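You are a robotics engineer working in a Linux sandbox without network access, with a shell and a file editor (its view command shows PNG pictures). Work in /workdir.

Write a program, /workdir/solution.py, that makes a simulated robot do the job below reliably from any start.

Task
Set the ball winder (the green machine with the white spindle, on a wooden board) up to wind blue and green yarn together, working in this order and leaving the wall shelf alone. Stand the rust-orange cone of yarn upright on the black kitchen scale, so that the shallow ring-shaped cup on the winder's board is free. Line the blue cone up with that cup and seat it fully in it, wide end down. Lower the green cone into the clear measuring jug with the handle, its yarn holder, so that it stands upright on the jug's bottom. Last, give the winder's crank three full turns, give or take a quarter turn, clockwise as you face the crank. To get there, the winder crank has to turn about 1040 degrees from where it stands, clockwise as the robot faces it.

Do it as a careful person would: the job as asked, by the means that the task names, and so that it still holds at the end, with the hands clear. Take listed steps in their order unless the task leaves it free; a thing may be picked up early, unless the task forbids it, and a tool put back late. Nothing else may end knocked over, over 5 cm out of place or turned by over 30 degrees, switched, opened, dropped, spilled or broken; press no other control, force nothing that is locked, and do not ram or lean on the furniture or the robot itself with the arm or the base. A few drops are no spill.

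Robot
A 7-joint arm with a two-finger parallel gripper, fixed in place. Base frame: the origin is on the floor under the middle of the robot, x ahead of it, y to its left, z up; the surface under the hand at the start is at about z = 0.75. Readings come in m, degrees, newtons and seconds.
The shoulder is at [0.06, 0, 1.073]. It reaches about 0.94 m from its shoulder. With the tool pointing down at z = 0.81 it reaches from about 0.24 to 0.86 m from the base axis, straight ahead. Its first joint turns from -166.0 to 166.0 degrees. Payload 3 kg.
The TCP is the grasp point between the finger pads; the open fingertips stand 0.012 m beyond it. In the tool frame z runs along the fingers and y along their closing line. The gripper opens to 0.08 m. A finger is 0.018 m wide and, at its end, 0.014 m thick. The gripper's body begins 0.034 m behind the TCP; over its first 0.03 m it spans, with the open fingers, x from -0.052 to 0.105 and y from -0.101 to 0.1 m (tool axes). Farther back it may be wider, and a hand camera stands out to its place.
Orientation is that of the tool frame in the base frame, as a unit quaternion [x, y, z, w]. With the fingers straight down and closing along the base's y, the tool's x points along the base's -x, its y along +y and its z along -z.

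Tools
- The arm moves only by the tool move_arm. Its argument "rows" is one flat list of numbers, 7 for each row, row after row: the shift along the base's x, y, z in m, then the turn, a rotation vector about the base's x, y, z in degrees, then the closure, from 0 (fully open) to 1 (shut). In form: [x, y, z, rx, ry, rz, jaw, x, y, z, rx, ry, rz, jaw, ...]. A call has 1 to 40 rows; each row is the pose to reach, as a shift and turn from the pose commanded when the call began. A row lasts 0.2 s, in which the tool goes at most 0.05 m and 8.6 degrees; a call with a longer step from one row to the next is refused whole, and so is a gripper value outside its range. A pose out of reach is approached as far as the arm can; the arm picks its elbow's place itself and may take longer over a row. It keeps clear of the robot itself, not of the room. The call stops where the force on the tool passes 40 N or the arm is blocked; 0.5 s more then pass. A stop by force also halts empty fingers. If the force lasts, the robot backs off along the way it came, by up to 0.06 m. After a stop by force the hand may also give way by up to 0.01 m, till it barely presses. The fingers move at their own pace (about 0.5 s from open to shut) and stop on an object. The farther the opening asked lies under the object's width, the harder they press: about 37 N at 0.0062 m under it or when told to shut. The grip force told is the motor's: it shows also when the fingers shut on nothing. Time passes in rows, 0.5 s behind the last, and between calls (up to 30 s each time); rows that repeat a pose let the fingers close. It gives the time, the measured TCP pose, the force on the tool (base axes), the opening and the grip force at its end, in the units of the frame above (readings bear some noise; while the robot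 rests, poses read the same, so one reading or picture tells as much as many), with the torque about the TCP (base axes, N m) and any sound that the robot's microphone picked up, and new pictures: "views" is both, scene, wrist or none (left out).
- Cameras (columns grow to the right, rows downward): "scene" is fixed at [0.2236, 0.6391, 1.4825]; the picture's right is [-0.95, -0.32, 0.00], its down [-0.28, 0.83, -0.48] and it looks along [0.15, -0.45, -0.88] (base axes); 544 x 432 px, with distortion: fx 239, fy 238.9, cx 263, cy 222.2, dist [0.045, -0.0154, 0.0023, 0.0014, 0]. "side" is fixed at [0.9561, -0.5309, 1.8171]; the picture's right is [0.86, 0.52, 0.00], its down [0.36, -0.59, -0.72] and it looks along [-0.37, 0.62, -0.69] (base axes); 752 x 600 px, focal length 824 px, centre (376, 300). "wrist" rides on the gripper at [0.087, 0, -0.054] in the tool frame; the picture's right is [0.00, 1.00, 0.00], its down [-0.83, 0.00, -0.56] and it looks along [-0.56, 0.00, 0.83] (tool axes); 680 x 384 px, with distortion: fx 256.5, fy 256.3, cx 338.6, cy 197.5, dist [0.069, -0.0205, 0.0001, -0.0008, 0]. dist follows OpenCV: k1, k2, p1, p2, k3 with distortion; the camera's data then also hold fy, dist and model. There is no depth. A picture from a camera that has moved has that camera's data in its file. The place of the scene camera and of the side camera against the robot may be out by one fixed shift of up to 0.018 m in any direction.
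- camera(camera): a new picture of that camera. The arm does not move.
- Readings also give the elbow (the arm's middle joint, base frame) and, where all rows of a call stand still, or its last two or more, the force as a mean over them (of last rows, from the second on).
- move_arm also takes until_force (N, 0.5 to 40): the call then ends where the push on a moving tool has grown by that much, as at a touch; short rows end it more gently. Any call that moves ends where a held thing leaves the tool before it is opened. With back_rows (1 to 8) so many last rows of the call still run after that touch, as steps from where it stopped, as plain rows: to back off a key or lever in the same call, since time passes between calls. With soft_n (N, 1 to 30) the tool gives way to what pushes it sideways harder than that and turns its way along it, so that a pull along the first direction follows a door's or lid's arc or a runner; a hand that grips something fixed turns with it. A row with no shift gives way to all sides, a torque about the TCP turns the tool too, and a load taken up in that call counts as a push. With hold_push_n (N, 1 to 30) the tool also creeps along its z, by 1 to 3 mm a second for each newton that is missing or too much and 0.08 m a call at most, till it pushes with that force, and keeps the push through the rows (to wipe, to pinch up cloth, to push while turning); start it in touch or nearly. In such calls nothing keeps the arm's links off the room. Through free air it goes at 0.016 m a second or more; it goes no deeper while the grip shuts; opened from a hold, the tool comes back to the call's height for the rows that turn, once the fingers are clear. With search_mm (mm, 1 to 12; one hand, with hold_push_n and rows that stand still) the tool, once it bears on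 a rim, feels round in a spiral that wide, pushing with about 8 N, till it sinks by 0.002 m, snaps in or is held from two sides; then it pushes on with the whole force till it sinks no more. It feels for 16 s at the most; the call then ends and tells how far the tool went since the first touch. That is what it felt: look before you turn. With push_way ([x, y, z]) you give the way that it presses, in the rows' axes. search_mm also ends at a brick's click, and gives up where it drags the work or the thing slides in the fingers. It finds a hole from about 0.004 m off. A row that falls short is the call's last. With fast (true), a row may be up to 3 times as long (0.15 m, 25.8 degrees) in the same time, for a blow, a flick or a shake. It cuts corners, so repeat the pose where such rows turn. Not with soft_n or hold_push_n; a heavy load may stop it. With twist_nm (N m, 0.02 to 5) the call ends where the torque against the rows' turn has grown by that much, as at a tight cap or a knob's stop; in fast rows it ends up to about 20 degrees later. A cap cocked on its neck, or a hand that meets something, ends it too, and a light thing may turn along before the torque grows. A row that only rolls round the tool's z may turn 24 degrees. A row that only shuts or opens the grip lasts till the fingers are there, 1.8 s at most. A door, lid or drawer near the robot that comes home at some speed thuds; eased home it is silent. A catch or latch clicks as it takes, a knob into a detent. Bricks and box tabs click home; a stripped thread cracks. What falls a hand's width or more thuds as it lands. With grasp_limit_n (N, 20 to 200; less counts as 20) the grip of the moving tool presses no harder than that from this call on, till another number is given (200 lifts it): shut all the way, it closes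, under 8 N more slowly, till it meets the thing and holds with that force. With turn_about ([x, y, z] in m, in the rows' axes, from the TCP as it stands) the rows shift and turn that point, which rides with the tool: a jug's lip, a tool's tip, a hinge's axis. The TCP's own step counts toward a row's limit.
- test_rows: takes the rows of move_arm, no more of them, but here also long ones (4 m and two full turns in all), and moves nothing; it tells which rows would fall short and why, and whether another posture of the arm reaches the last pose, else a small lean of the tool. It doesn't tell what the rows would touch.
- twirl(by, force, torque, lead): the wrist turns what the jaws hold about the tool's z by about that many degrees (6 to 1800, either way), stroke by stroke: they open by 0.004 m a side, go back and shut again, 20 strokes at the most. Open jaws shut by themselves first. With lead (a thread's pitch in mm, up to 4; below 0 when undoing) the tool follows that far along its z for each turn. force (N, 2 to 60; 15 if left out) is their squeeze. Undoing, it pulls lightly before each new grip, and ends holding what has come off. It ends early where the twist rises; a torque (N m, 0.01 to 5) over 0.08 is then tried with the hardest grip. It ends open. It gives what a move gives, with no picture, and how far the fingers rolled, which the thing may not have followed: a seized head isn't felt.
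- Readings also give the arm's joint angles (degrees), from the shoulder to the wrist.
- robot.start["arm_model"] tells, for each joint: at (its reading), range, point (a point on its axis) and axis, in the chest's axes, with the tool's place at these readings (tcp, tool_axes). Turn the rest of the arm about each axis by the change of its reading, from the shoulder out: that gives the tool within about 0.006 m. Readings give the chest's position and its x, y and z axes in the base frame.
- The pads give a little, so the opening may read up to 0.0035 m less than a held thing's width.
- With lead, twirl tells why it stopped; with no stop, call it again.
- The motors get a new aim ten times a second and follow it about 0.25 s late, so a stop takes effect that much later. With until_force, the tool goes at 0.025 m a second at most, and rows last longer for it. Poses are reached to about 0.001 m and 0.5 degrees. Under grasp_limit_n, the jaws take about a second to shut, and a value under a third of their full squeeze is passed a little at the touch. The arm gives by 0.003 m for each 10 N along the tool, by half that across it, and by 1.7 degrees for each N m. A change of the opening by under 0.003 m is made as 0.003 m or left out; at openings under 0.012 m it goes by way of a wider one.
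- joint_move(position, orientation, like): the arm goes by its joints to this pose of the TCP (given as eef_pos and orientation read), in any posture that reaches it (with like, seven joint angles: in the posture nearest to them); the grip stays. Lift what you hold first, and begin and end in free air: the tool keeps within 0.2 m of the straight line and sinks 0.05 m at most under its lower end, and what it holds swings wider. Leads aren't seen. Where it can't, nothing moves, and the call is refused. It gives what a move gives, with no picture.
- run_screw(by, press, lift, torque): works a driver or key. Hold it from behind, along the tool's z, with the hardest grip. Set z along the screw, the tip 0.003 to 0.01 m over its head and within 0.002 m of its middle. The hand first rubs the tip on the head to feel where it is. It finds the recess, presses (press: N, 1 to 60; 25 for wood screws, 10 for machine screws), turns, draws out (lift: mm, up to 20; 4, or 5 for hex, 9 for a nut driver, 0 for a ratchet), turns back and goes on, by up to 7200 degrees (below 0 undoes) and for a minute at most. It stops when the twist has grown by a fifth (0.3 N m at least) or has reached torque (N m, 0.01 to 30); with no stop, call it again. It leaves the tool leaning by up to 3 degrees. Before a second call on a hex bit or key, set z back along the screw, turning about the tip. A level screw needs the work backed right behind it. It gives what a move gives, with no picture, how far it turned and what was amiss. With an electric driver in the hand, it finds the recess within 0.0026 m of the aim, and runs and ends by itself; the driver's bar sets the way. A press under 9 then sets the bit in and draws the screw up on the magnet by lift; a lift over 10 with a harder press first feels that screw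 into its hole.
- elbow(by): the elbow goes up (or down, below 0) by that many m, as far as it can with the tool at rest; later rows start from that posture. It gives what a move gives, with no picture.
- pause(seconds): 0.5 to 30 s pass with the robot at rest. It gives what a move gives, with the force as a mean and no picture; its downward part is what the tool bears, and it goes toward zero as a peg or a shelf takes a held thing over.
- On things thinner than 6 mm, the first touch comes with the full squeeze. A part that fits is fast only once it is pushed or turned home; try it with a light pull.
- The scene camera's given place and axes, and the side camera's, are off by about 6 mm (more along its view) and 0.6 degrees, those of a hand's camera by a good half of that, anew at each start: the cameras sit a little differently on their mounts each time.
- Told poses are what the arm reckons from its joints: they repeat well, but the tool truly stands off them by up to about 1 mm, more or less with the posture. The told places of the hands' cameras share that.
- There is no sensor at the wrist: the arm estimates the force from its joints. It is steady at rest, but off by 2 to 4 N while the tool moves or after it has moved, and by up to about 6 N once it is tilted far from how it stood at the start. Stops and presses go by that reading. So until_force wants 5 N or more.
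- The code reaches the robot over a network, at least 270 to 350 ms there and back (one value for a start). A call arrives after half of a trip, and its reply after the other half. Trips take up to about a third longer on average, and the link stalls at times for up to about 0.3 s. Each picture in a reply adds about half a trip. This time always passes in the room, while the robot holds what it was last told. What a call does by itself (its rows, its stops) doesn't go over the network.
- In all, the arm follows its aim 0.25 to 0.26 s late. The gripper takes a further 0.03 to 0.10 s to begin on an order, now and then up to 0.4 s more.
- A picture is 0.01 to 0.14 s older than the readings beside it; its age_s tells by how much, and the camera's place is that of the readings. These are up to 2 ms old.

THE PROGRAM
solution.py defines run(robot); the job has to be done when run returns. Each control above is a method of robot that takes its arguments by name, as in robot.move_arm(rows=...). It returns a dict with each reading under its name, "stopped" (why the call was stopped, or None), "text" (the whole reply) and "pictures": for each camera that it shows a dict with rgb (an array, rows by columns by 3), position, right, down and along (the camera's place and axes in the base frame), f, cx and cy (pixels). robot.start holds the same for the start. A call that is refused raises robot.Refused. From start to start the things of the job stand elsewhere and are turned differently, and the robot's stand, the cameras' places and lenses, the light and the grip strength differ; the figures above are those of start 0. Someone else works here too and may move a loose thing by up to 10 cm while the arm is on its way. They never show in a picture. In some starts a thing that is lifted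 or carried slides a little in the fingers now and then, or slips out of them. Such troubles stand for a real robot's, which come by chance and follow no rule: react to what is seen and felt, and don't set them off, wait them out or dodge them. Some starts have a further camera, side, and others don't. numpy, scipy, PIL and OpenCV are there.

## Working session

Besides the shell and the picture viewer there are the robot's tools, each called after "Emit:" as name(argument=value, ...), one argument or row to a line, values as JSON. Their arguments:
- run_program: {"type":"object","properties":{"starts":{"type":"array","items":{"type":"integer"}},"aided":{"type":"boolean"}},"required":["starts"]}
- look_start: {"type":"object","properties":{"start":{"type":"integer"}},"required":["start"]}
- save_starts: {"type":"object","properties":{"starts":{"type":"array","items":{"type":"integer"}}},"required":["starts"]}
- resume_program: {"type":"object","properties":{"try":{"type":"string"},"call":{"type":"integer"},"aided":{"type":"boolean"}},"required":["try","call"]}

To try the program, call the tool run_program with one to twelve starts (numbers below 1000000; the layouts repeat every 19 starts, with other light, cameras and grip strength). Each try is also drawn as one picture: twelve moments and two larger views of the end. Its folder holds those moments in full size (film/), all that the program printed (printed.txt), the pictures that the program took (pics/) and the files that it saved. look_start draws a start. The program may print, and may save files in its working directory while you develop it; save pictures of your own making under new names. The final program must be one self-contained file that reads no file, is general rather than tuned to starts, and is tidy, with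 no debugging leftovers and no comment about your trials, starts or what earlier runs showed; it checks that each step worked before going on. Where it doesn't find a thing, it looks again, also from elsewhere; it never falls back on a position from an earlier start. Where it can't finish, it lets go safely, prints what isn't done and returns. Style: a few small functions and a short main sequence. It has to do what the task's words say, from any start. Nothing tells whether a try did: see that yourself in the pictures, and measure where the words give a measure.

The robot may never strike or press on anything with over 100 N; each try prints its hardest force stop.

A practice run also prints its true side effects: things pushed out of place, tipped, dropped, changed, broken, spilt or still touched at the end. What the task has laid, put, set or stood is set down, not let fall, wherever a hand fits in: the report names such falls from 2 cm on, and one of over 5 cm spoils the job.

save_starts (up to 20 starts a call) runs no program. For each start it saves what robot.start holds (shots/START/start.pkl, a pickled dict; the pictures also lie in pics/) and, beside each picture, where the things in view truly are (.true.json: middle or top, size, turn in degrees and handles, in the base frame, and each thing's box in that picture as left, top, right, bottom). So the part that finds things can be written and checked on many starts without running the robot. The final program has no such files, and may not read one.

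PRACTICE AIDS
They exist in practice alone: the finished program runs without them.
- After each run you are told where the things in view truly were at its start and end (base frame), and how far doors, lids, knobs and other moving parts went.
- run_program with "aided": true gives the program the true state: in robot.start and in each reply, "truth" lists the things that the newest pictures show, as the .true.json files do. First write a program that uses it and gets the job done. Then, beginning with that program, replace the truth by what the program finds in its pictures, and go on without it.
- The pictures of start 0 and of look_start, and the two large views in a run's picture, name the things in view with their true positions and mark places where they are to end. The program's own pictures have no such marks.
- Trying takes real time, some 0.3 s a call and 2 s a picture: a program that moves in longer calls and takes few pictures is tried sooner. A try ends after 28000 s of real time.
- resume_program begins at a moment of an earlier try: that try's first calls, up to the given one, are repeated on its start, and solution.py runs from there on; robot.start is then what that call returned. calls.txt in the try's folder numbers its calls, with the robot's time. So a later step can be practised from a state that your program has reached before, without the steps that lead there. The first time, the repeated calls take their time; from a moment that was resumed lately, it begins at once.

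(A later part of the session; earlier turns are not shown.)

```bash
cd /workdir && cat build.sh ed.py && wc -l src/* && cat src/a_head.py src/b_view.py src/c_find.py
```

```text
#!/bin/bash
# build.sh [main file]: solution.py with practice logging
cd /workdir; cat src/[a-y]_*.py $1 src/z_log.py > solution.py; python3 -c "import solution"
def sub(p,*pairs):
    s=open(p).read()
    for a,b in pairs:
        assert s.count(a)==1,(p,a,s.count(a))
        s=s.replace(a,b)
    open(p,'w').write(s)
def block(p,a,b,new):
    s=open(p).read(); i=s.index(a); j=s.index(b,i); open(p,'w').write(s[:i]+new+s[j:])
  139 src/a_head.py
   86 src/b_view.py
  111 src/c_find.py
   75 src/d_cone.py
  159 src/e_arm.py
  123 src/f_room.py
  341 src/g_job.py
   42 src/z_log.py
 1076 total
"""Sets the ball winder up: rust cone onto the scale, blue cone into the cup, green cone into
the jug, then three turns of the crank. Everything is found in pictures of the wrist camera."""
import itertools
from functools import partial
from typing import Callable, NamedTuple

import cv2
import numpy as np
from scipy import ndimage, optimize
from scipy.spatial.transform import Rotation as Rot

UP = np.array([0.0, 0.0, 1.0])
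SHOULDER = np.array([0.06, 0.0, 0.0])
TABLE = 0.75

# Sizes of the things in m; heights are above what they stand on.
CONE_HEIGHT, YARN_HEIGHT, CONE_RADIUS, CONE_TAPER = 0.118, 0.107, 0.036, 0.117
JUG_HEIGHT, JUG_FLOOR, PAN_HEIGHT, BOARD_HEIGHT = 0.145, 0.004, 0.018, 0.016
AXLE_HEIGHT, SPINDLE_TO_CUP, SPINDLE_TO_KNOB, CRANK_RADIUS, KNOB_RADIUS = 0.058, 0.15, 0.118, 0.038, 0.008
# Their round edges: height, radius of the brighter side, radius of the darker side.
TUBE = [(0.115, 0.0105, 0.008)]
SPINDLE = [(0.067, 0.045, 0.048), (0.148, 0.0128, 0.0152)]
CUP = [(0.01, 0.0475, 0.0445), (0.01, 0.049, 0.052)]
JUG = [(JUG_HEIGHT, 0.059, 0.0565), (JUG_HEIGHT, 0.059, 0.0615), (JUG_FLOOR, 0.047, 0.0435), (JUG_FLOOR, 0.047, 0.0505)]
# Colours as log(green / red), log(blue / green).
COLOURS = {'rust': (-0.35, -0.26), 'blue': (0.27, 0.11), 'green': (0.11, -0.11),
           'mint': (0.2, -0.04), 'white': (-0.04, -0.045), 'black': (0.0, 0.08), 'wood': (-0.3, -0.35), 'cloth': (-0.265, -0.535)}


class Unfinished(Exception):
    """A step could not be done."""


# ---------------------------------------------------------------- geometry

def unit(degrees):
    a = np.radians(degrees)
    return np.stack([np.cos(a), np.sin(a), np.zeros_like(a)], -1)


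def heading(v):
    return np.degrees(np.arctan2(v[1], v[0]))


def bearing(p):
    return heading(p - SHOULDER)


def apart(p, q):
    """Level distance."""
    return np.linalg.norm((p - q)[..., :2], axis=-1)


def at_height(p, z):
    return np.array([p[0], p[1], z])


def attitude(yaw, tilt, lean=0.0):
    """Tool pointing down, its camera behind as seen along yaw; a tilt below 0 raises the camera."""
    return Rot.from_euler('ZXY', [yaw, lean, 180 - tilt], degrees=True)


def spin(degrees):
    return Rot.from_rotvec(degrees * UP, degrees=True)


def path(corners, step=0.04):
    """The poses on the straight ways from each of these poses to the next, a row's length apart."""
    poses = corners[:1]
    for start, end in zip(corners, corners[1:]):
        shift, swing = end[0] - start[0], (end[1] * start[1].inv()).as_rotvec()
        n = int(max(np.linalg.norm(shift) / step, np.linalg.norm(swing) / 0.12)) + 1
        poses += [(start[0] + shift * k / n, Rot.from_rotvec(swing * k / n) * start[1]) for k in range(1, n + 1)]
    return poses


def grid(centre, half, cell):
    """Level square of points, indexed [x, y]."""
    s = np.arange(-round(half / cell), round(half / cell) + 1) * cell
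    return centre + np.stack([*np.meshgrid(s, s, indexing='ij'), np.zeros((len(s), len(s)))], -1)


def peak(points, score):
    best = np.unravel_index(np.argmax(score), score.shape)
    return points[best], score[best]


def peaks(points, score, count):
    """The highest points of a map that lie well apart."""
    for _ in range(count):
        best, _ = peak(points, score)
        score = np.where(apart(points, best) < 0.05, score.min(), score)
        yield best


class Cone(NamedTuple):
    """A cone of yarn: the middle of its wide end, and its axis."""
    foot: np.ndarray
    axis: np.ndarray = UP

    @property
    def tilt(self):
        return np.degrees(np.arccos(np.clip(self.axis[2], -1, 1)))

    @property
    def turn(self):
        """The shortest turn from upright to this cone."""
        return Rot.from_rotvec(self.tilt * unit(heading(self.axis) + 90), degrees=True)

    def point(self, height):
        return self.foot + height * self.axis

    def ring(self, height, radius):
        return self.point(height) + radius * self.turn.apply(unit(np.arange(0, 360, 10.0)))

    def rims(self):
        return np.concatenate([self.ring(h, CONE_RADIUS - CONE_TAPER * h) for h in (0, YARN_HEIGHT)])


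class Winder(NamedTuple):
    """The winder: its spindle's place on the table, and the direction from there to the cup."""
    spindle: np.ndarray
    along: np.ndarray

    def offset(self, back, left, up=0.0):
        return back * self.along + left * np.cross(UP, self.along) + up * UP

    def point(self, back, left, up=0.0):
        return self.spindle + self.offset(back, left, up)

    @property
    def cup(self):
        return self.point(SPINDLE_TO_CUP, 0, BOARD_HEIGHT)

    def knob(self, angle):
        """The middle of the crank's knob at an angle, clockwise from straight up as one faces it."""
        a = np.radians(angle)[..., None]
        return self.point(-SPINDLE_TO_KNOB, -CRANK_RADIUS * np.sin(a), AXLE_HEIGHT + CRANK_RADIUS * np.cos(a))


# ---------------------------------------------------------------- pictures

class Camera:
    """How the wrist camera differs from its data: a shift and turn on its mount, and a colour cast."""

    def __init__(self):
        self.mount, self.cast = np.zeros(6), np.zeros(2)

    def balance(self, views):
        """Takes the colour cast from the tablecloth."""
        self.cast = np.median(np.concatenate([v.chroma[v.clothlike] for v in views]), 0) - COLOURS['cloth']

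    def calibrate(self, views):
        """Fits the mount so that the views agree on the pattern of the tablecloth."""
        sift, matcher, pairs = cv2.SIFT_create(contrastThreshold=0.02), cv2.BFMatcher(crossCheck=True), []
        features = [sift.detectAndCompute(np.uint8(v.grey), cv2.erode(v.seen, np.ones((9, 9)))) for v in views]
        for (a, (keys_a, marks_a)), (b, (keys_b, marks_b)) in itertools.combinations(zip(views, features), 2):
            if len(keys_a) and len(keys_b):
                uv = np.array([(keys_a[m.queryIdx].pt, keys_b[m.trainIdx].pt) for m in matcher.match(marks_a, marks_b)])
                pairs.append((a, b, uv[apart(a.onto(uv[:, 0]), b.onto(uv[:, 1])) < 0.018]))

        def misfit(mount):
            self.mount = mount
            gaps = [(a.onto(uv[:, 0]) - b.onto(uv[:, 1]))[:, :2].ravel() for a, b, uv in pairs]
            return np.concatenate(gaps + [0.2 * mount[:3], 0.1 * mount[3:]]) * 1000

        self.mount = optimize.least_squares(misfit, np.zeros(6), loss='cauchy', x_scale=0.003).x


class View:
    """An undistorted picture of the wrist camera."""

    def __init__(self, picture, camera):
        self.camera = camera
        self.told = np.array(picture['position']), np.array([picture[k] for k in ('right', 'down', 'along')])
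        self.lens = np.array([[picture['f'], 0, picture['cx']], [0, picture['fy'], picture['cy']], [0, 0, 1]])
        rgb, dist = np.asarray(picture['rgb'], np.float32), np.array(picture['dist'])
        self.rgb = cv2.undistort(rgb, self.lens, dist)
        self.grey = self.rgb.mean(2)
        self.shade = np.log(self.grey + self.rgb[..., 2] + 20)
        self.chroma = np.diff(np.log(cv2.GaussianBlur(self.rgb, (0, 0), 1.2) + 8), axis=2)
        self.clothlike = self.chroma.sum(2) < -0.5
        self.seen = np.uint8(cv2.undistort(np.ones_like(self.grey), self.lens, dist) > 0.99)

    def likeness(self, colour, spread=0.07):
        """How well each pixel has that colour, 0 to 1; colours pale near full brightness."""
        paling = np.clip((275 - self.rgb.max(2, keepdims=True)) / 50, 0.5, 1)
        off = self.chroma - paling * (COLOURS[colour] + self.camera.cast)
        return np.exp(-0.5 * np.sum(off ** 2, 2) / spread ** 2) * (self.grey < 100 if colour == 'black' else 1)

    def roughness(self):
        """Mask of what has a fine texture, like yarn and unlike wood."""
        return cv2.blur(np.float32(np.abs(self.shade - cv2.GaussianBlur(self.shade, (0, 0), 1.5)) > 0.025), (9, 9)) > 0.45

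    def pose(self):
        (place, axes), mount = self.told, self.camera.mount
        return place + mount[:3] @ axes, Rot.from_rotvec(mount[3:]).as_matrix() @ axes

    def project(self, points):
        place, axes = self.pose()
        q = (points - place) @ (self.lens @ axes).T
        return np.where(q[..., 2:] > 0.01, q[..., :2] / np.maximum(q[..., 2:], 0.01), -99.0)

    def onto(self, pixels, level=TABLE):
        """Where the rays through these pixels meet a level."""
        place, axes = self.pose()
        rays = np.c_[pixels, np.ones(len(pixels))] @ np.linalg.inv(self.lens).T @ axes
        return place + rays * (level - place[2]) / rays[:, 2:]

    def outline(self, points):
        """Mask of the convex shape that these points span."""
        uv = self.project(points)
        corners = cv2.convexHull(np.int32(16 * uv[np.any(uv != -99, axis=1)].clip(-9999, 9999)))
        mask = np.zeros_like(self.seen)
        return mask if corners is None else cv2.fillConvexPoly(mask, corners, 1, shift=4)

    def hide(self, points):
        self.seen &= 1 - self.outline(points)

    def sample(self, image, points):
        """The image's values at these points in space; nan where they aren't in view."""
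        uv = np.float32(self.project(points)).reshape(len(points), -1, 2)
        image = np.where(self.seen, image, np.nan).astype(np.float32)
        values = cv2.remap(image, uv, None, cv2.INTER_LINEAR, borderValue=np.nan)
        return values.reshape(points.shape[:-1])

# ---------------------------------------------------------------- finding things

def mean_seen(values, axis=0, doubt=0.5):
    """Mean of the values that were in view, drawn toward 0 where they are few."""
    return np.nansum(values, axis) / (np.sum(~np.isnan(values), axis) + doubt)


def edge_score(views, bright, dark):
    """How much brighter the views are at the first points than at the second, -1 to 1, over the last axis."""
    steps = [np.tanh((v.sample(v.shade, bright) - v.sample(v.shade, dark)) / 0.2) for v in views]
    return mean_seen(np.concatenate(steps, -1), -1, doubt=0.2 * bright.shape[-2])


def round_score(views, places, edges):
    """How well a thing with these round edges is seen to stand at each place."""
    ring = unit(np.arange(0, 360, 8.0))
    bright, dark = (np.concatenate([edge[0] * UP + edge[side] * ring for edge in edges]) for side in (1, 2))
    return edge_score(views, places[..., None, :] + bright, places[..., None, :] + dark)


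def locate(views, guess, edges, reach):
    """The best place for a round thing within reach of the guess, and its score."""
    for half, cell in ((reach, 0.0015), (0.0015, 0.00025)):
        places = grid(guess, half, cell)
        guess, score = peak(places, round_score(views, places, edges))
    return guess, score


def colour_map(views, colour, heights, size):
    """The table's places, and how well the views agree on a patch of that colour and size above each."""
    def share(images, height):
        return mean_seen(np.array([v.sample(image, places + height * UP) for v, image in zip(views, images)]))

    places, images = grid(at_height(SHOULDER, TABLE), 1.0, 0.005), [v.likeness(colour) for v in views]
    patch = np.mean([share(images, height) for height in heights], 0)
    inner, outer = (ndimage.gaussian_filter(patch, k * size / 0.005) for k in (0.3, 1.0))
    cloth = ndimage.gaussian_filter(share([v.clothlike for v in views], 0), 0.1 / 0.005)
    return places, np.maximum(inner - outer, 0) * np.minimum(cloth / 0.25, 1)


def find_winder(views):
    """The winder, by its white disc on a mint body and the cup behind it; or None."""
    places, mint = colour_map(views, 'mint', [0.045], 0.06)
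    guess, _ = peak(places, ndimage.maximum_filter(mint, 21) * colour_map(views, 'white', [0.067], 0.08)[1])
    spindle, score = locate(views, guess, SPINDLE, 0.03)
    ways = unit(np.arange(0, 360, 0.25))
    along, cup_score = peak(ways, round_score(views, spindle + SPINDLE_TO_CUP * ways + BOARD_HEIGHT * UP, CUP + TUBE))
    DEBUG('winder', score, cup_score)
    return Winder(spindle, along) if score > 0.25 and cup_score > 0.06 else None


def find_cup(views, guess):
    """The middle of the cup's floor, or None."""
    cup, score = locate(views, guess, CUP, 0.012)
    DEBUG('cup', score)
    return cup if score > 0.1 else None


def spot_pan(views):
    return peaks(*colour_map(views, 'black', [PAN_HEIGHT], 0.15), 2)


def find_pan(views, guess):
    """The middle of the scale's pan, a black rectangle with a pale display at one end; or None."""
    places, offsets, fits = grid(at_height(guess, TABLE + PAN_HEIGHT), 0.3, 0.004), grid(np.zeros(3), 0.16, 0.004), []
    black = [v.sample(2.0 * (v.likeness('black', 0.1) > 0.3) - 1, places) for v in views]
    black = np.float32(mean_seen(np.array(black), doubt=0.01))
    for yaw in range(0, 360, 4):
        u, v = offsets @ unit(yaw), np.abs(offsets @ unit(yaw + 90))
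        outside = np.maximum(np.abs(u + 0.017) - 0.11, v - 0.085)
        display = (np.abs(u + 0.101) < 0.012) & (v < 0.03)
        shape = np.select([display, outside < -0.025, outside < 0, outside < 0.025], [-2, 0.3, 1, -1], 0)
        match = cv2.matchTemplate(black, np.float32(shape / np.abs(shape).sum()), cv2.TM_CCORR)
        fits.append(peak(places[40:-40, 40:-40], match))
    pan, score = max(fits, key=lambda fit: fit[1])
    DEBUG('pan', score)
    return pan if score > 0.3 else None


def spot_jug(views, centre=SHOULDER, reach=0.85):
    """Likely places of the clear jug, by its thin bright rim."""
    places = grid(at_height(centre, TABLE), reach, 0.0015)
    rim = np.exp(-0.5 * ((apart(grid(np.zeros(3), 0.066, 0.0015), 0) - JUG[0][1]) / 0.0008) ** 2)
    ridges = np.array([v.sample(np.tanh((v.shade - cv2.GaussianBlur(v.shade, (0, 0), 2)) / 0.03),
                                places + JUG_HEIGHT * UP) for v in views])
    total, count = (cv2.filter2D(np.float32(m), -1, rim) for m in (np.nansum(ridges, 0), np.sum(~np.isnan(ridges), 0)))
    return peaks(places, total / np.sqrt(count + 100), 3)


def find_jug(views, guess):
    """The middle of the jug's bottom, or None."""
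    fits = [locate(views, place, JUG, 0.003) for place in [at_height(guess, TABLE), *spot_jug(views, guess, 0.18)]]
    jug, score = max(fits, key=lambda fit: fit[1])
    DEBUG('jug', *[f[1] for f in fits])
    return jug + JUG_FLOOR * UP if score > 0.11 else None


def find_knob(views, winder):
    """The crank's angle, from the outline of its wooden knob against the cloth; or None."""
    angles = np.arange(0, 360, 1.0)
    inner, outer = (winder.knob(angles)[:, None] + np.array(
        [winder.offset(u, side * wide) for side in (-1, 1) for u in np.linspace(-0.012, 0.012, 7)]
        + [winder.offset(-long, v) for v in np.linspace(-0.004, 0.004, 4)])
        for wide, long in ((0.005, 0.012), (0.0105, 0.022)))
    images = [v.likeness('wood', 0.12) for v in views]
    score = mean_seen(np.hstack([v.sample(wood, inner) - v.sample(wood, outer) for v, wood in zip(views, images)]), 1)
    angle, best = peak(angles, score)
    DEBUG('knob', angle, best, score[np.abs((angles - angle + 180) % 360 - 180) > 20].max())
    return angle if best > 0.3 else None
```

```bash
cd /workdir && cat src/d_cone.py src/e_arm.py
```

```text
def spot_cone(views, colour):
    return peaks(*colour_map(views, colour, [0.02, 0.05, 0.08], 0.05), 3)


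def find_standing(views, guess, colour, reach):
    """The cone within reach of the guess and on its level, by the mouth of its tube and the yarn round it; or None."""
    places = grid(guess, reach, 0.0015)
    shoulder = places[..., None, :] + YARN_HEIGHT * UP + 0.019 * unit(np.arange(0, 360, 30.0))
    yarn = mean_seen(np.concatenate([v.sample(v.likeness(colour, 0.1), shoulder) for v in views], -1), -1)
    guess, score = peak(places, round_score(views, places, TUBE) * yarn)
    foot, mouth = locate(views, guess, TUBE, 0.0015)
    DEBUG('stand', mouth, score / mouth)
    return Cone(foot) if mouth > 0.4 and score > 0.42 * mouth else None


def yarn_cover(views, guess, colour):
    """A function that tells how well a cone's outline covers the yarn in these views; about 1 at best."""
    areas = [0.006 * (v.lens[0, 0] / np.linalg.norm(v.pose()[0] - guess)) ** 2 for v in views]
    yarn = [np.clip(6 * v.likeness(colour) * v.roughness() - 1, -1, 1) * v.seen / area for v, area in zip(views, areas)]
    return lambda cone: np.mean([np.vdot(image, v.outline(cone.rims())) for v, image in zip(views, yarn)])


def climb(score, x, steps, tries):
    """The values near x that score highest."""
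    options = {'initial_simplex': np.r_[[x], x + np.diag(steps)], 'maxfev': tries}
    return optimize.minimize(lambda x: -score(x), x, method='Nelder-Mead', options=options).x


def tipped(lean):
    return Rot.from_rotvec([-lean[1], lean[0], 0]).apply(UP)


def find_lean(views, cone, colour):
    """A cone that was found by its mouth, with the lean that its outline shows."""
    def shape(lean):
        return Cone(cone.point(TUBE[0][0] + CONE_RADIUS * np.hypot(*lean)) - TUBE[0][0] * tipped(lean), tipped(lean))

    cover = yarn_cover(views, cone.foot, colour)
    return shape(climb(lambda lean: cover(shape(lean)), np.zeros(2), [0.1, 0.1], 80))


def find_fallen(views, guess, colour):
    """The cone whose outline best covers the yarn near the guess while it rests low on the table; or None."""
    def shape(x):
        return Cone(x[:3] - 0.05 * tipped(x[3:]), tipped(x[3:]))

    def score(x):
        return cover(shape(x)) - 2 * (x[2] - TABLE) - 50 * max(TABLE - shape(x).rims()[:, 2].min(), 0)

    places, patch = colour_map(views, colour, [0.03], 0.06)
    guess, _ = peak(places, patch * (apart(places, guess) < 0.2))
    cover, steps = yarn_cover(views, guess, colour), np.array([0.01, 0.01, 0.01, 0.2, 0.2])
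    poses = [(TABLE + 0.05, 0, 0)] + [(TABLE + 0.03, *1.68 * way[:2]) for way in unit(np.arange(0, 360, 45.0))]
    rough = max((climb(score, np.r_[guess[:2], pose], steps, 120) for pose in poses), key=score)
    cone = shape(climb(score, rough, steps / 2, 300))
    DEBUG('fallen', cover(cone))
    return cone if cover(cone) > 0.3 else None


def find_cone(views, guess, colour):
    """The cone near the guess, or None. It takes two views to tell its level, and three for a fallen one."""
    if len(views) == 1:
        return None
    levels = guess[2], TABLE + (BOARD_HEIGHT if guess[2] < TABLE + 0.008 else 0)
    cones = [find_standing(views, at_height(guess, z), colour, 0.12) for z in levels]
    scores = [round_score(views, cone.foot[None], TUBE)[0] if cone else 0 for cone in cones]
    if max(scores) < 0.72:
        return find_fallen(views, guess, colour) if len(views) == 3 else None
    upright = cones[np.argmax(scores)]
    if colour != 'blue':  # only its outline stands out enough to show a lean on the cup's ring
        return upright
    leaning = find_lean(views, upright, colour)
    DEBUG('lean', leaning.tilt)
    return leaning if leaning.tilt > 3.5 else upright

# ---------------------------------------------------------------- the arm

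OPEN = 0.08
LOW, HIGH = TABLE + 0.19, TABLE + 0.29  # the hand passes over all things at LOW, and swings freely at HIGH
CAMERA = np.array([0.087, 0, -0.054])
GAZE = np.array([-0.56, 0, 0.83])
FINGER = np.array([(x * wide, y * thick, z) for x in (-1, 1) for y in (0, 1)
                   for wide, thick, z in ((0.011, 0.016, 0.014), (0.014, 0.032, -0.036))])
# Balls (x, y, z, radius) in the tool frame that cover the hand, its camera and the open fingers.
HAND = np.array([(0, 0, z, 0.05) for z in (-0.25, -0.2, -0.15, -0.12)] + [(0, -0.068, -0.127, 0.03)]
                + [(0, y, z, r) for y in np.linspace(-0.08, 0.08, 7) for z, r in ((-0.056, 0.023), (-0.085, 0.03))]
                + [(-0.033, 0, -0.07, 0.022), (0.05, 0, -0.07, 0.018), (0.088, 0, -0.058, 0.024)]
                + [(0, s * y, z, r) for s in (-1, 1) for y, z, r in ((0.047, 0.003, 0.01), (0.054, -0.02, 0.014))])


def twist(position, turn):
    """The hand's yaw from the direction in which the arm reaches out, within the last joint's range."""
    return (heading(turn.apply([0, 1, 0])) - 90 - bearing(position) + 135) % 360 - 135


class Chain:
    """The arm's kinematics with the elbow up."""

    def __init__(self, start):
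        model, chest = start['arm_model'], np.array(start['chest position'])
        self.zero, self.limits = np.radians(model['at']), np.radians(model['range'])
        self.points, self.axes = np.array(model['point']) + chest, np.array(model['axis'])
        self.tcp, self.tool = np.array(model['tcp']) + chest, np.array(model['tool_axes']).T
        self.limits[3, 1] += 0.14  # the arm gains this much near its base by swinging the elbow out
        along, across = self.axes[4], self.axes[5]
        self.forearm = np.array([(*(self.points[5] - back * along + side * across), r) for back, side, r in (
            (0.3, 0, 0.06), (0.22, 0, 0.06), (0.17, 0.08, 0.04), (0.12, 0.08, 0.04), (0.06, 0.08, 0.04),
            (0, 0.075, 0.057), (0, 0.04, 0.057), (0, 0, 0.057))])

    def frames(self, q):
        turns, shifts = [np.eye(3)], [np.zeros(3)]
        for step, point in zip(Rot.from_rotvec(self.axes * (q - self.zero)[:, None]).as_matrix(), self.points):
            shifts.append(shifts[-1] + turns[-1] @ (point - step @ point))
            turns.append(turns[-1] @ step)
        return np.array(turns[1:]), np.array(shifts[1:])

    def pose(self, q):
        turns, shifts = self.frames(q)
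        return turns[6] @ self.tcp + shifts[6], Rot.from_matrix(turns[6] @ self.tool)

    def solve(self, position, turn):
        """Joint angles for a pose, or None."""
        q, free = np.radians([bearing(position), 30, 0, 110, 0, 40, -twist(position, turn)]), [0, 1, 3, 4, 5, 6]
        for _ in range(30):
            turns, shifts = self.frames(q)
            tcp, tool = turns[6] @ self.tcp + shifts[6], turns[6] @ self.tool
            error = np.r_[position - tcp, 0.2 * Rot.from_matrix(turn.as_matrix() @ tool.T).as_rotvec()]
            if np.linalg.norm(error) < 5e-4:
                return q
            axes, points = np.einsum('nij,nj->ni', turns, self.axes), np.einsum('nij,nj->ni', turns, self.points)
            slope = np.c_[np.cross(axes, tcp - points - shifts), 0.2 * axes][free]
            step = np.linalg.solve(slope @ slope.T + 1e-5 * np.eye(6), slope @ error)
            q[free] += step * min(1, 0.4 / np.abs(step).max())
            q = np.clip(q, *self.limits.T)
        return None

    def balls(self, position, turn):
        """Balls that cover the hand and forearm at a pose, and the play to the joints' ends, a straight elbow
        or a straight wrist; None out of reach."""
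        q = self.solve(position, turn)
        if q is None:
            return None
        turns, shifts = self.frames(q)
        centres = np.r_[position + turn.apply(HAND[:, :3]), self.forearm[:, :3] @ turns[4].T + shifts[4]]
        play = min(np.abs(q[:, None] - self.limits).min(), q[3] - np.radians(33), max(0.05 + 0.2 * q[5], 0.07))
        return centres, np.r_[HAND[:, 3], self.forearm[:, 3]], play


class Arm:
    """Moves the hand and takes its pictures."""

    def __init__(self, robot):
        self.robot, self.chain, self.camera = robot, Chain(robot.start), Camera()
        self.opening = self.first_width = OPEN
        self.note(robot.start)

    def note(self, reply):
        self.position, self.turn = np.array(reply['eef_pos']), Rot.from_quat(reply['orientation'])
        self.width, self.joints = reply['gripper_width'], np.radians(reply['joint angles'])
        return not reply['stopped']

    @property
    def pose(self):
        return self.position, self.turn

    @property
    def holding(self):
        return self.opening == 0 and self.width > 0.015

    @property
    def slid(self):
        """How far the held cone has slid down, by how much the jaws have closed on its taper."""
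        return max(self.first_width - self.width, 0) / (2 * CONE_TAPER)

    def is_at(self, position, turn):
        return np.linalg.norm(position - self.position) < 0.008 and (turn * self.turn.inv()).magnitude() < 0.05

    def follow(self, poses, step=0.04, start=None, **options):
        """Goes through the poses; False where the arm was stopped or fell short. start: its aim, if a load bends it."""
        way = path([start or self.pose, *poses, poses[-1]], step)
        for first in range(0, len(way) - 1, 38):
            (place, turn), *part = way[first:first + 39]
            rows = [(*(p - place), *(t * turn.inv()).as_rotvec(degrees=True), 1 - self.opening / OPEN) for p, t in part]
            if not self.note(self.robot.move_arm(rows=np.ravel(rows).tolist(), **options)) or not self.is_at(*part[-1]):
                return False
        return True

    def go(self, position, **options):
        return self.follow([(position, self.turn)], **options)

    def rise(self, z):
        return self.position[2] > z - 0.003 or self.go(at_height(self.position, z), until_force=25)

    def grip(self, opening):
        if opening != self.opening:
            self.opening = opening
            self.note(self.robot.move_arm(rows=[0, 0, 0, 0, 0, 0, 1 - opening / OPEN] * 4))
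            self.first_width = self.width

    def swing(self, position, turn):
        """Goes to a pose in free air by the joints, a quarter turn at a time."""
        goal = self.chain.solve(position, turn)
        if goal is None:
            return False
        way = np.linspace(self.joints, goal, int(np.abs(goal - self.joints).max() / (np.pi / 2)) + 2)[1:]
        for q in way:
            p, t = (position, turn) if np.allclose(q, goal) else self.chain.pose(q)
            p = at_height(p, max(p[2], HIGH))
            try:
                if not self.note(self.robot.joint_move(position=p.tolist(), orientation=t.as_quat().tolist(),
                                                       like=np.degrees(q).tolist())):
                    return False
            except self.robot.Refused:
                self.follow([(p, t)])
        return self.is_at(position, turn)

    def travel(self, position, turn):
        """Takes the hand to a pose by way of the free air near the robot, in front of the shelf."""
        def way_out(p):
            near = SHOULDER + min(apart(p, SHOULDER), 0.6) * unit(bearing(p))
            return [at_height(p, max(p[2], LOW)), at_height(near, max(p[2], LOW)), at_height(near, max(p[2], HIGH))]

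        out, back = way_out(self.position), way_out(position)[::-1] + [position]
        return ((self.is_at(out[-1], self.turn) or self.follow([(p, self.turn) for p in out]))
                and (self.swing(back[0], turn) or self.swing(back[0], attitude(heading(turn.apply([0, 1, 0])) - 90, 0)))
                and (self.is_at(position, turn) or self.follow([(p, turn) for p in back[1:]])))

    def look(self):
        view = View(self.robot.camera(camera='wrist')['pictures']['wrist'], self.camera)
        for side in (-1, 1):
            view.hide(self.position + self.turn.apply((FINGER + (0, self.width / 2, 0)) * (1, side, 1)))
        return view
```

```bash
cd /workdir && cat src/f_room.py
```

```text
# ---------------------------------------------------------------- keeping clear of things

CELL = 0.005
CLEAR = [0.012, 0.028]
# Radius and height of the round posts that stand for tall things; the winder's also have their place on it.
POSTS = {'jug': (0.1, JUG_HEIGHT), **dict.fromkeys(('rust cone', 'blue cone', 'green cone'), (0.03, CONE_HEIGHT))}
WINDER_POSTS = [((SPINDLE_TO_CUP, 0), 0.05, 0.026), ((0, 0), 0.05, 0.07), ((0, 0), 0.016, 0.15),
                ((-SPINDLE_TO_KNOB, 0), 0.045, 0.105), ((0.067, -0.055), 0.012, 0.137)]
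SHELF_FRONT, SHELF_UNDERSIDE = 0.034, TABLE + 0.45


def widened(heights, radius):
    return cv2.dilate(heights, cv2.getStructuringElement(cv2.MORPH_ELLIPSE, (2 * round(radius / CELL) + 1,) * 2))


def flat_parts(view, views):
    """Mask of what lies flat on the table, for there the view agrees with one from elsewhere."""
    def spread(a, b):
        return cv2.blur(a * b, (15, 15)) - cv2.blur(a, (15, 15)) * cv2.blur(b, (15, 15))

    others, agreement = [v for v in views if apart(v.told[0], view.told[0]) > 0.1], []
    for level in (TABLE, TABLE + 0.008):
        table = view.onto(np.indices(view.seen.shape).reshape(2, -1).T[:, ::-1], level).reshape(*view.seen.shape, 3)
        own, *rest = (np.nan_to_num(v.sample(cv2.GaussianBlur(v.shade, (0, 0), 1) - 5, table)) for v in [view] + others)
        agreement += [spread(own, b) / np.sqrt((spread(own, own) + 1e-4) * (spread(b, b) + 1e-4)) for b in rest]
    return cv2.morphologyEx(np.float32(np.max(agreement, 0) > 0.8), cv2.MORPH_OPEN, np.ones((3, 3)))


class Room:
    """Where the things were last seen, and how high all else may stand."""

    def __init__(self, chain, views, winder, places):
        self.chain, self.winder, self.places = chain, winder, places
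        self.cells = grid(at_height(SHOULDER, TABLE), 1.05, CELL)
        self.ground, flat = np.full(self.cells.shape[:2], TABLE), [flat_parts(v, views) for v in views]
        for height in np.arange(0.005, 0.095, 0.01):
            seen_through = np.nansum([v.sample(f, self.cells + height * UP) for v, f in zip(views, flat)], 0) > 0.5
            self.ground[~seen_through] = TABLE + height + 0.01
        self.ground = ndimage.median_filter(self.ground, 3)
        for name, radius, height in (('blue cone', 0.07, 0), ('green cone', 0.07, 0), ('scale', 0.13, PAN_HEIGHT)):
            self.ground[apart(self.cells, places[name]) < radius] = TABLE + height
        back, left = ((self.cells - winder.spindle) @ winder.offset(*way) for way in ((1, 0), (0, 1)))
        self.ground[(np.abs(back - 0.06) < 0.165) & (np.abs(left) < 0.09)] = TABLE + BOARD_HEIGHT
        for place, radius, height in WINDER_POSTS:
            self.ground[apart(self.cells, winder.point(*place)) < radius] = TABLE + height

    def heights(self, *without):
        heights = self.ground.copy()
        for name in POSTS.keys() - without:
            (radius, height), place = POSTS[name], self.places[name]
            heights = np.maximum(heights, (place[2] + height) * (apart(self.cells, place) < radius))
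        return heights

    def under(self, heights, points):
        index = np.int32(np.round((points - self.cells[0, 0]) / CELL)).clip(0, len(heights) - 1)
        return heights[index[..., 0], index[..., 1]]

    def margin(self, heights, pose):
        """How far the arm stays from things, from the shelf and from its joints' ends at a pose."""
        balls = self.chain.balls(*pose)
        if balls is None:
            return -1.0
        centres, radii, play = balls
        around = grid(np.zeros(3), 0.08, CELL).reshape(-1, 3)
        above = centres[:, 2:] - self.under(heights, centres[:, None] + around)
        things = np.hypot(apart(around, 0), np.maximum(above, 0)).min(1)
        shelf = np.hypot(np.maximum(SHELF_FRONT - (centres - self.winder.spindle) @ self.winder.along, 0),
                         np.maximum(SHELF_UNDERSIDE - centres[:, 2], 0))
        return min(np.min(np.minimum(things, shelf) - radii), 0.2 * play - 0.01)

    def choose(self, options, heights, poses=lambda option: [option], enough=0.02, least=-np.inf):
        """The first option whose poses leave enough margin, or else the one that leaves most; None under the least."""
        best = None
        for option in options:
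            margin = np.inf
            for pose in poses(option):
                margin = min(margin, self.margin(heights, pose)) if margin > least else margin
            if margin > least:
                best, least = option, margin
            if margin >= enough:
                break
        DEBUG('margin', max(least, -9) * 1000)
        return best

    def route(self, heights, start, end, radius):
        """The way for the underside of a carried thing of that radius: low, and over bare table where it can."""
        clutter, reach = widened(heights, radius + 0.01) - TABLE, apart(self.cells, SHOULDER)
        toll = np.float32(1 + 100 * (clutter + ndimage.gaussian_filter(clutter, 4))
                          + 10 * np.maximum(reach - 0.65, 0) + 40 * np.maximum(0.36 - reach, 0))
        to_go, cross = np.float32(1e6 * (apart(self.cells, end) > CELL)), cv2.getStructuringElement(cv2.MORPH_CROSS, (3, 3))
        for _ in range(400):
            to_go = np.minimum.reduce([to_go, cv2.erode(to_go, cross) + toll, cv2.erode(to_go, None) + 1.4 * toll])
        way, around = [start], grid(np.zeros(3), CELL, CELL).reshape(-1, 3)
        while apart(way[-1], end) > 2 * CELL and len(way) < 400:
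            way.append(peak(way[-1] + around, -self.under(to_go, way[-1] + around))[0])
        way = np.array([start, *ndimage.gaussian_filter1d(way, 3, axis=0, mode='nearest'), end])
        floor = widened(np.where(apart(self.cells, start) < 0.06, np.minimum(heights, start[2] + 0.01), heights), radius)
        way[:, 2] = TABLE + np.maximum(1.1 * (ndimage.maximum_filter(self.under(floor, way), 13) - TABLE) + CLEAR[0], CLEAR[1])
        return np.array([way[0], *way[6:-3:6], way[-1]])

    def thread(self, heights, options):
        """Picks one pose for each point of a way from its table by height and yaw: clear, low and in small steps.
        None where there is no way through."""
        margins = np.array([[[self.margin(heights, pose) for pose in row] for row in table] for table in options])
        index = np.indices(margins.shape[1:])
        off = np.abs(index[1] - margins.shape[2] // 2)
        toll = index[0] + 0.2 * off + 500 * np.maximum(0.012 - margins, 0)
        toll[[0, -1]] += 20 * off
        for k in range(len(toll) - 2, -1, -1):
            toll[k] += ndimage.minimum_filter(toll[k + 1], 3, mode='nearest')
        near, poses = True, []
        for table, costs in zip(options, toll):
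            row, column = np.unravel_index(np.argmin(np.where(near, costs, np.inf)), costs.shape)
            near = np.maximum(np.abs(index[0] - row), np.abs(index[1] - column)) <= 1
            poses.append(table[row][column])
        return poses if min(self.margin(heights, pose) for pose in poses) > -0.012 else None

    def bare_places(self, heights, near):
        """Places on the bare table within easy reach; first the roomy ones that are near."""
        room = CELL * ndimage.distance_transform_edt(heights <= TABLE)
        fit = (room > 0.045) & (np.abs(apart(self.cells, SHOULDER) - 0.52) < 0.16)
        return list(peaks(self.cells, np.where(fit, np.minimum(room, 0.11) - 0.1 * apart(self.cells, near), -1), 10))
```

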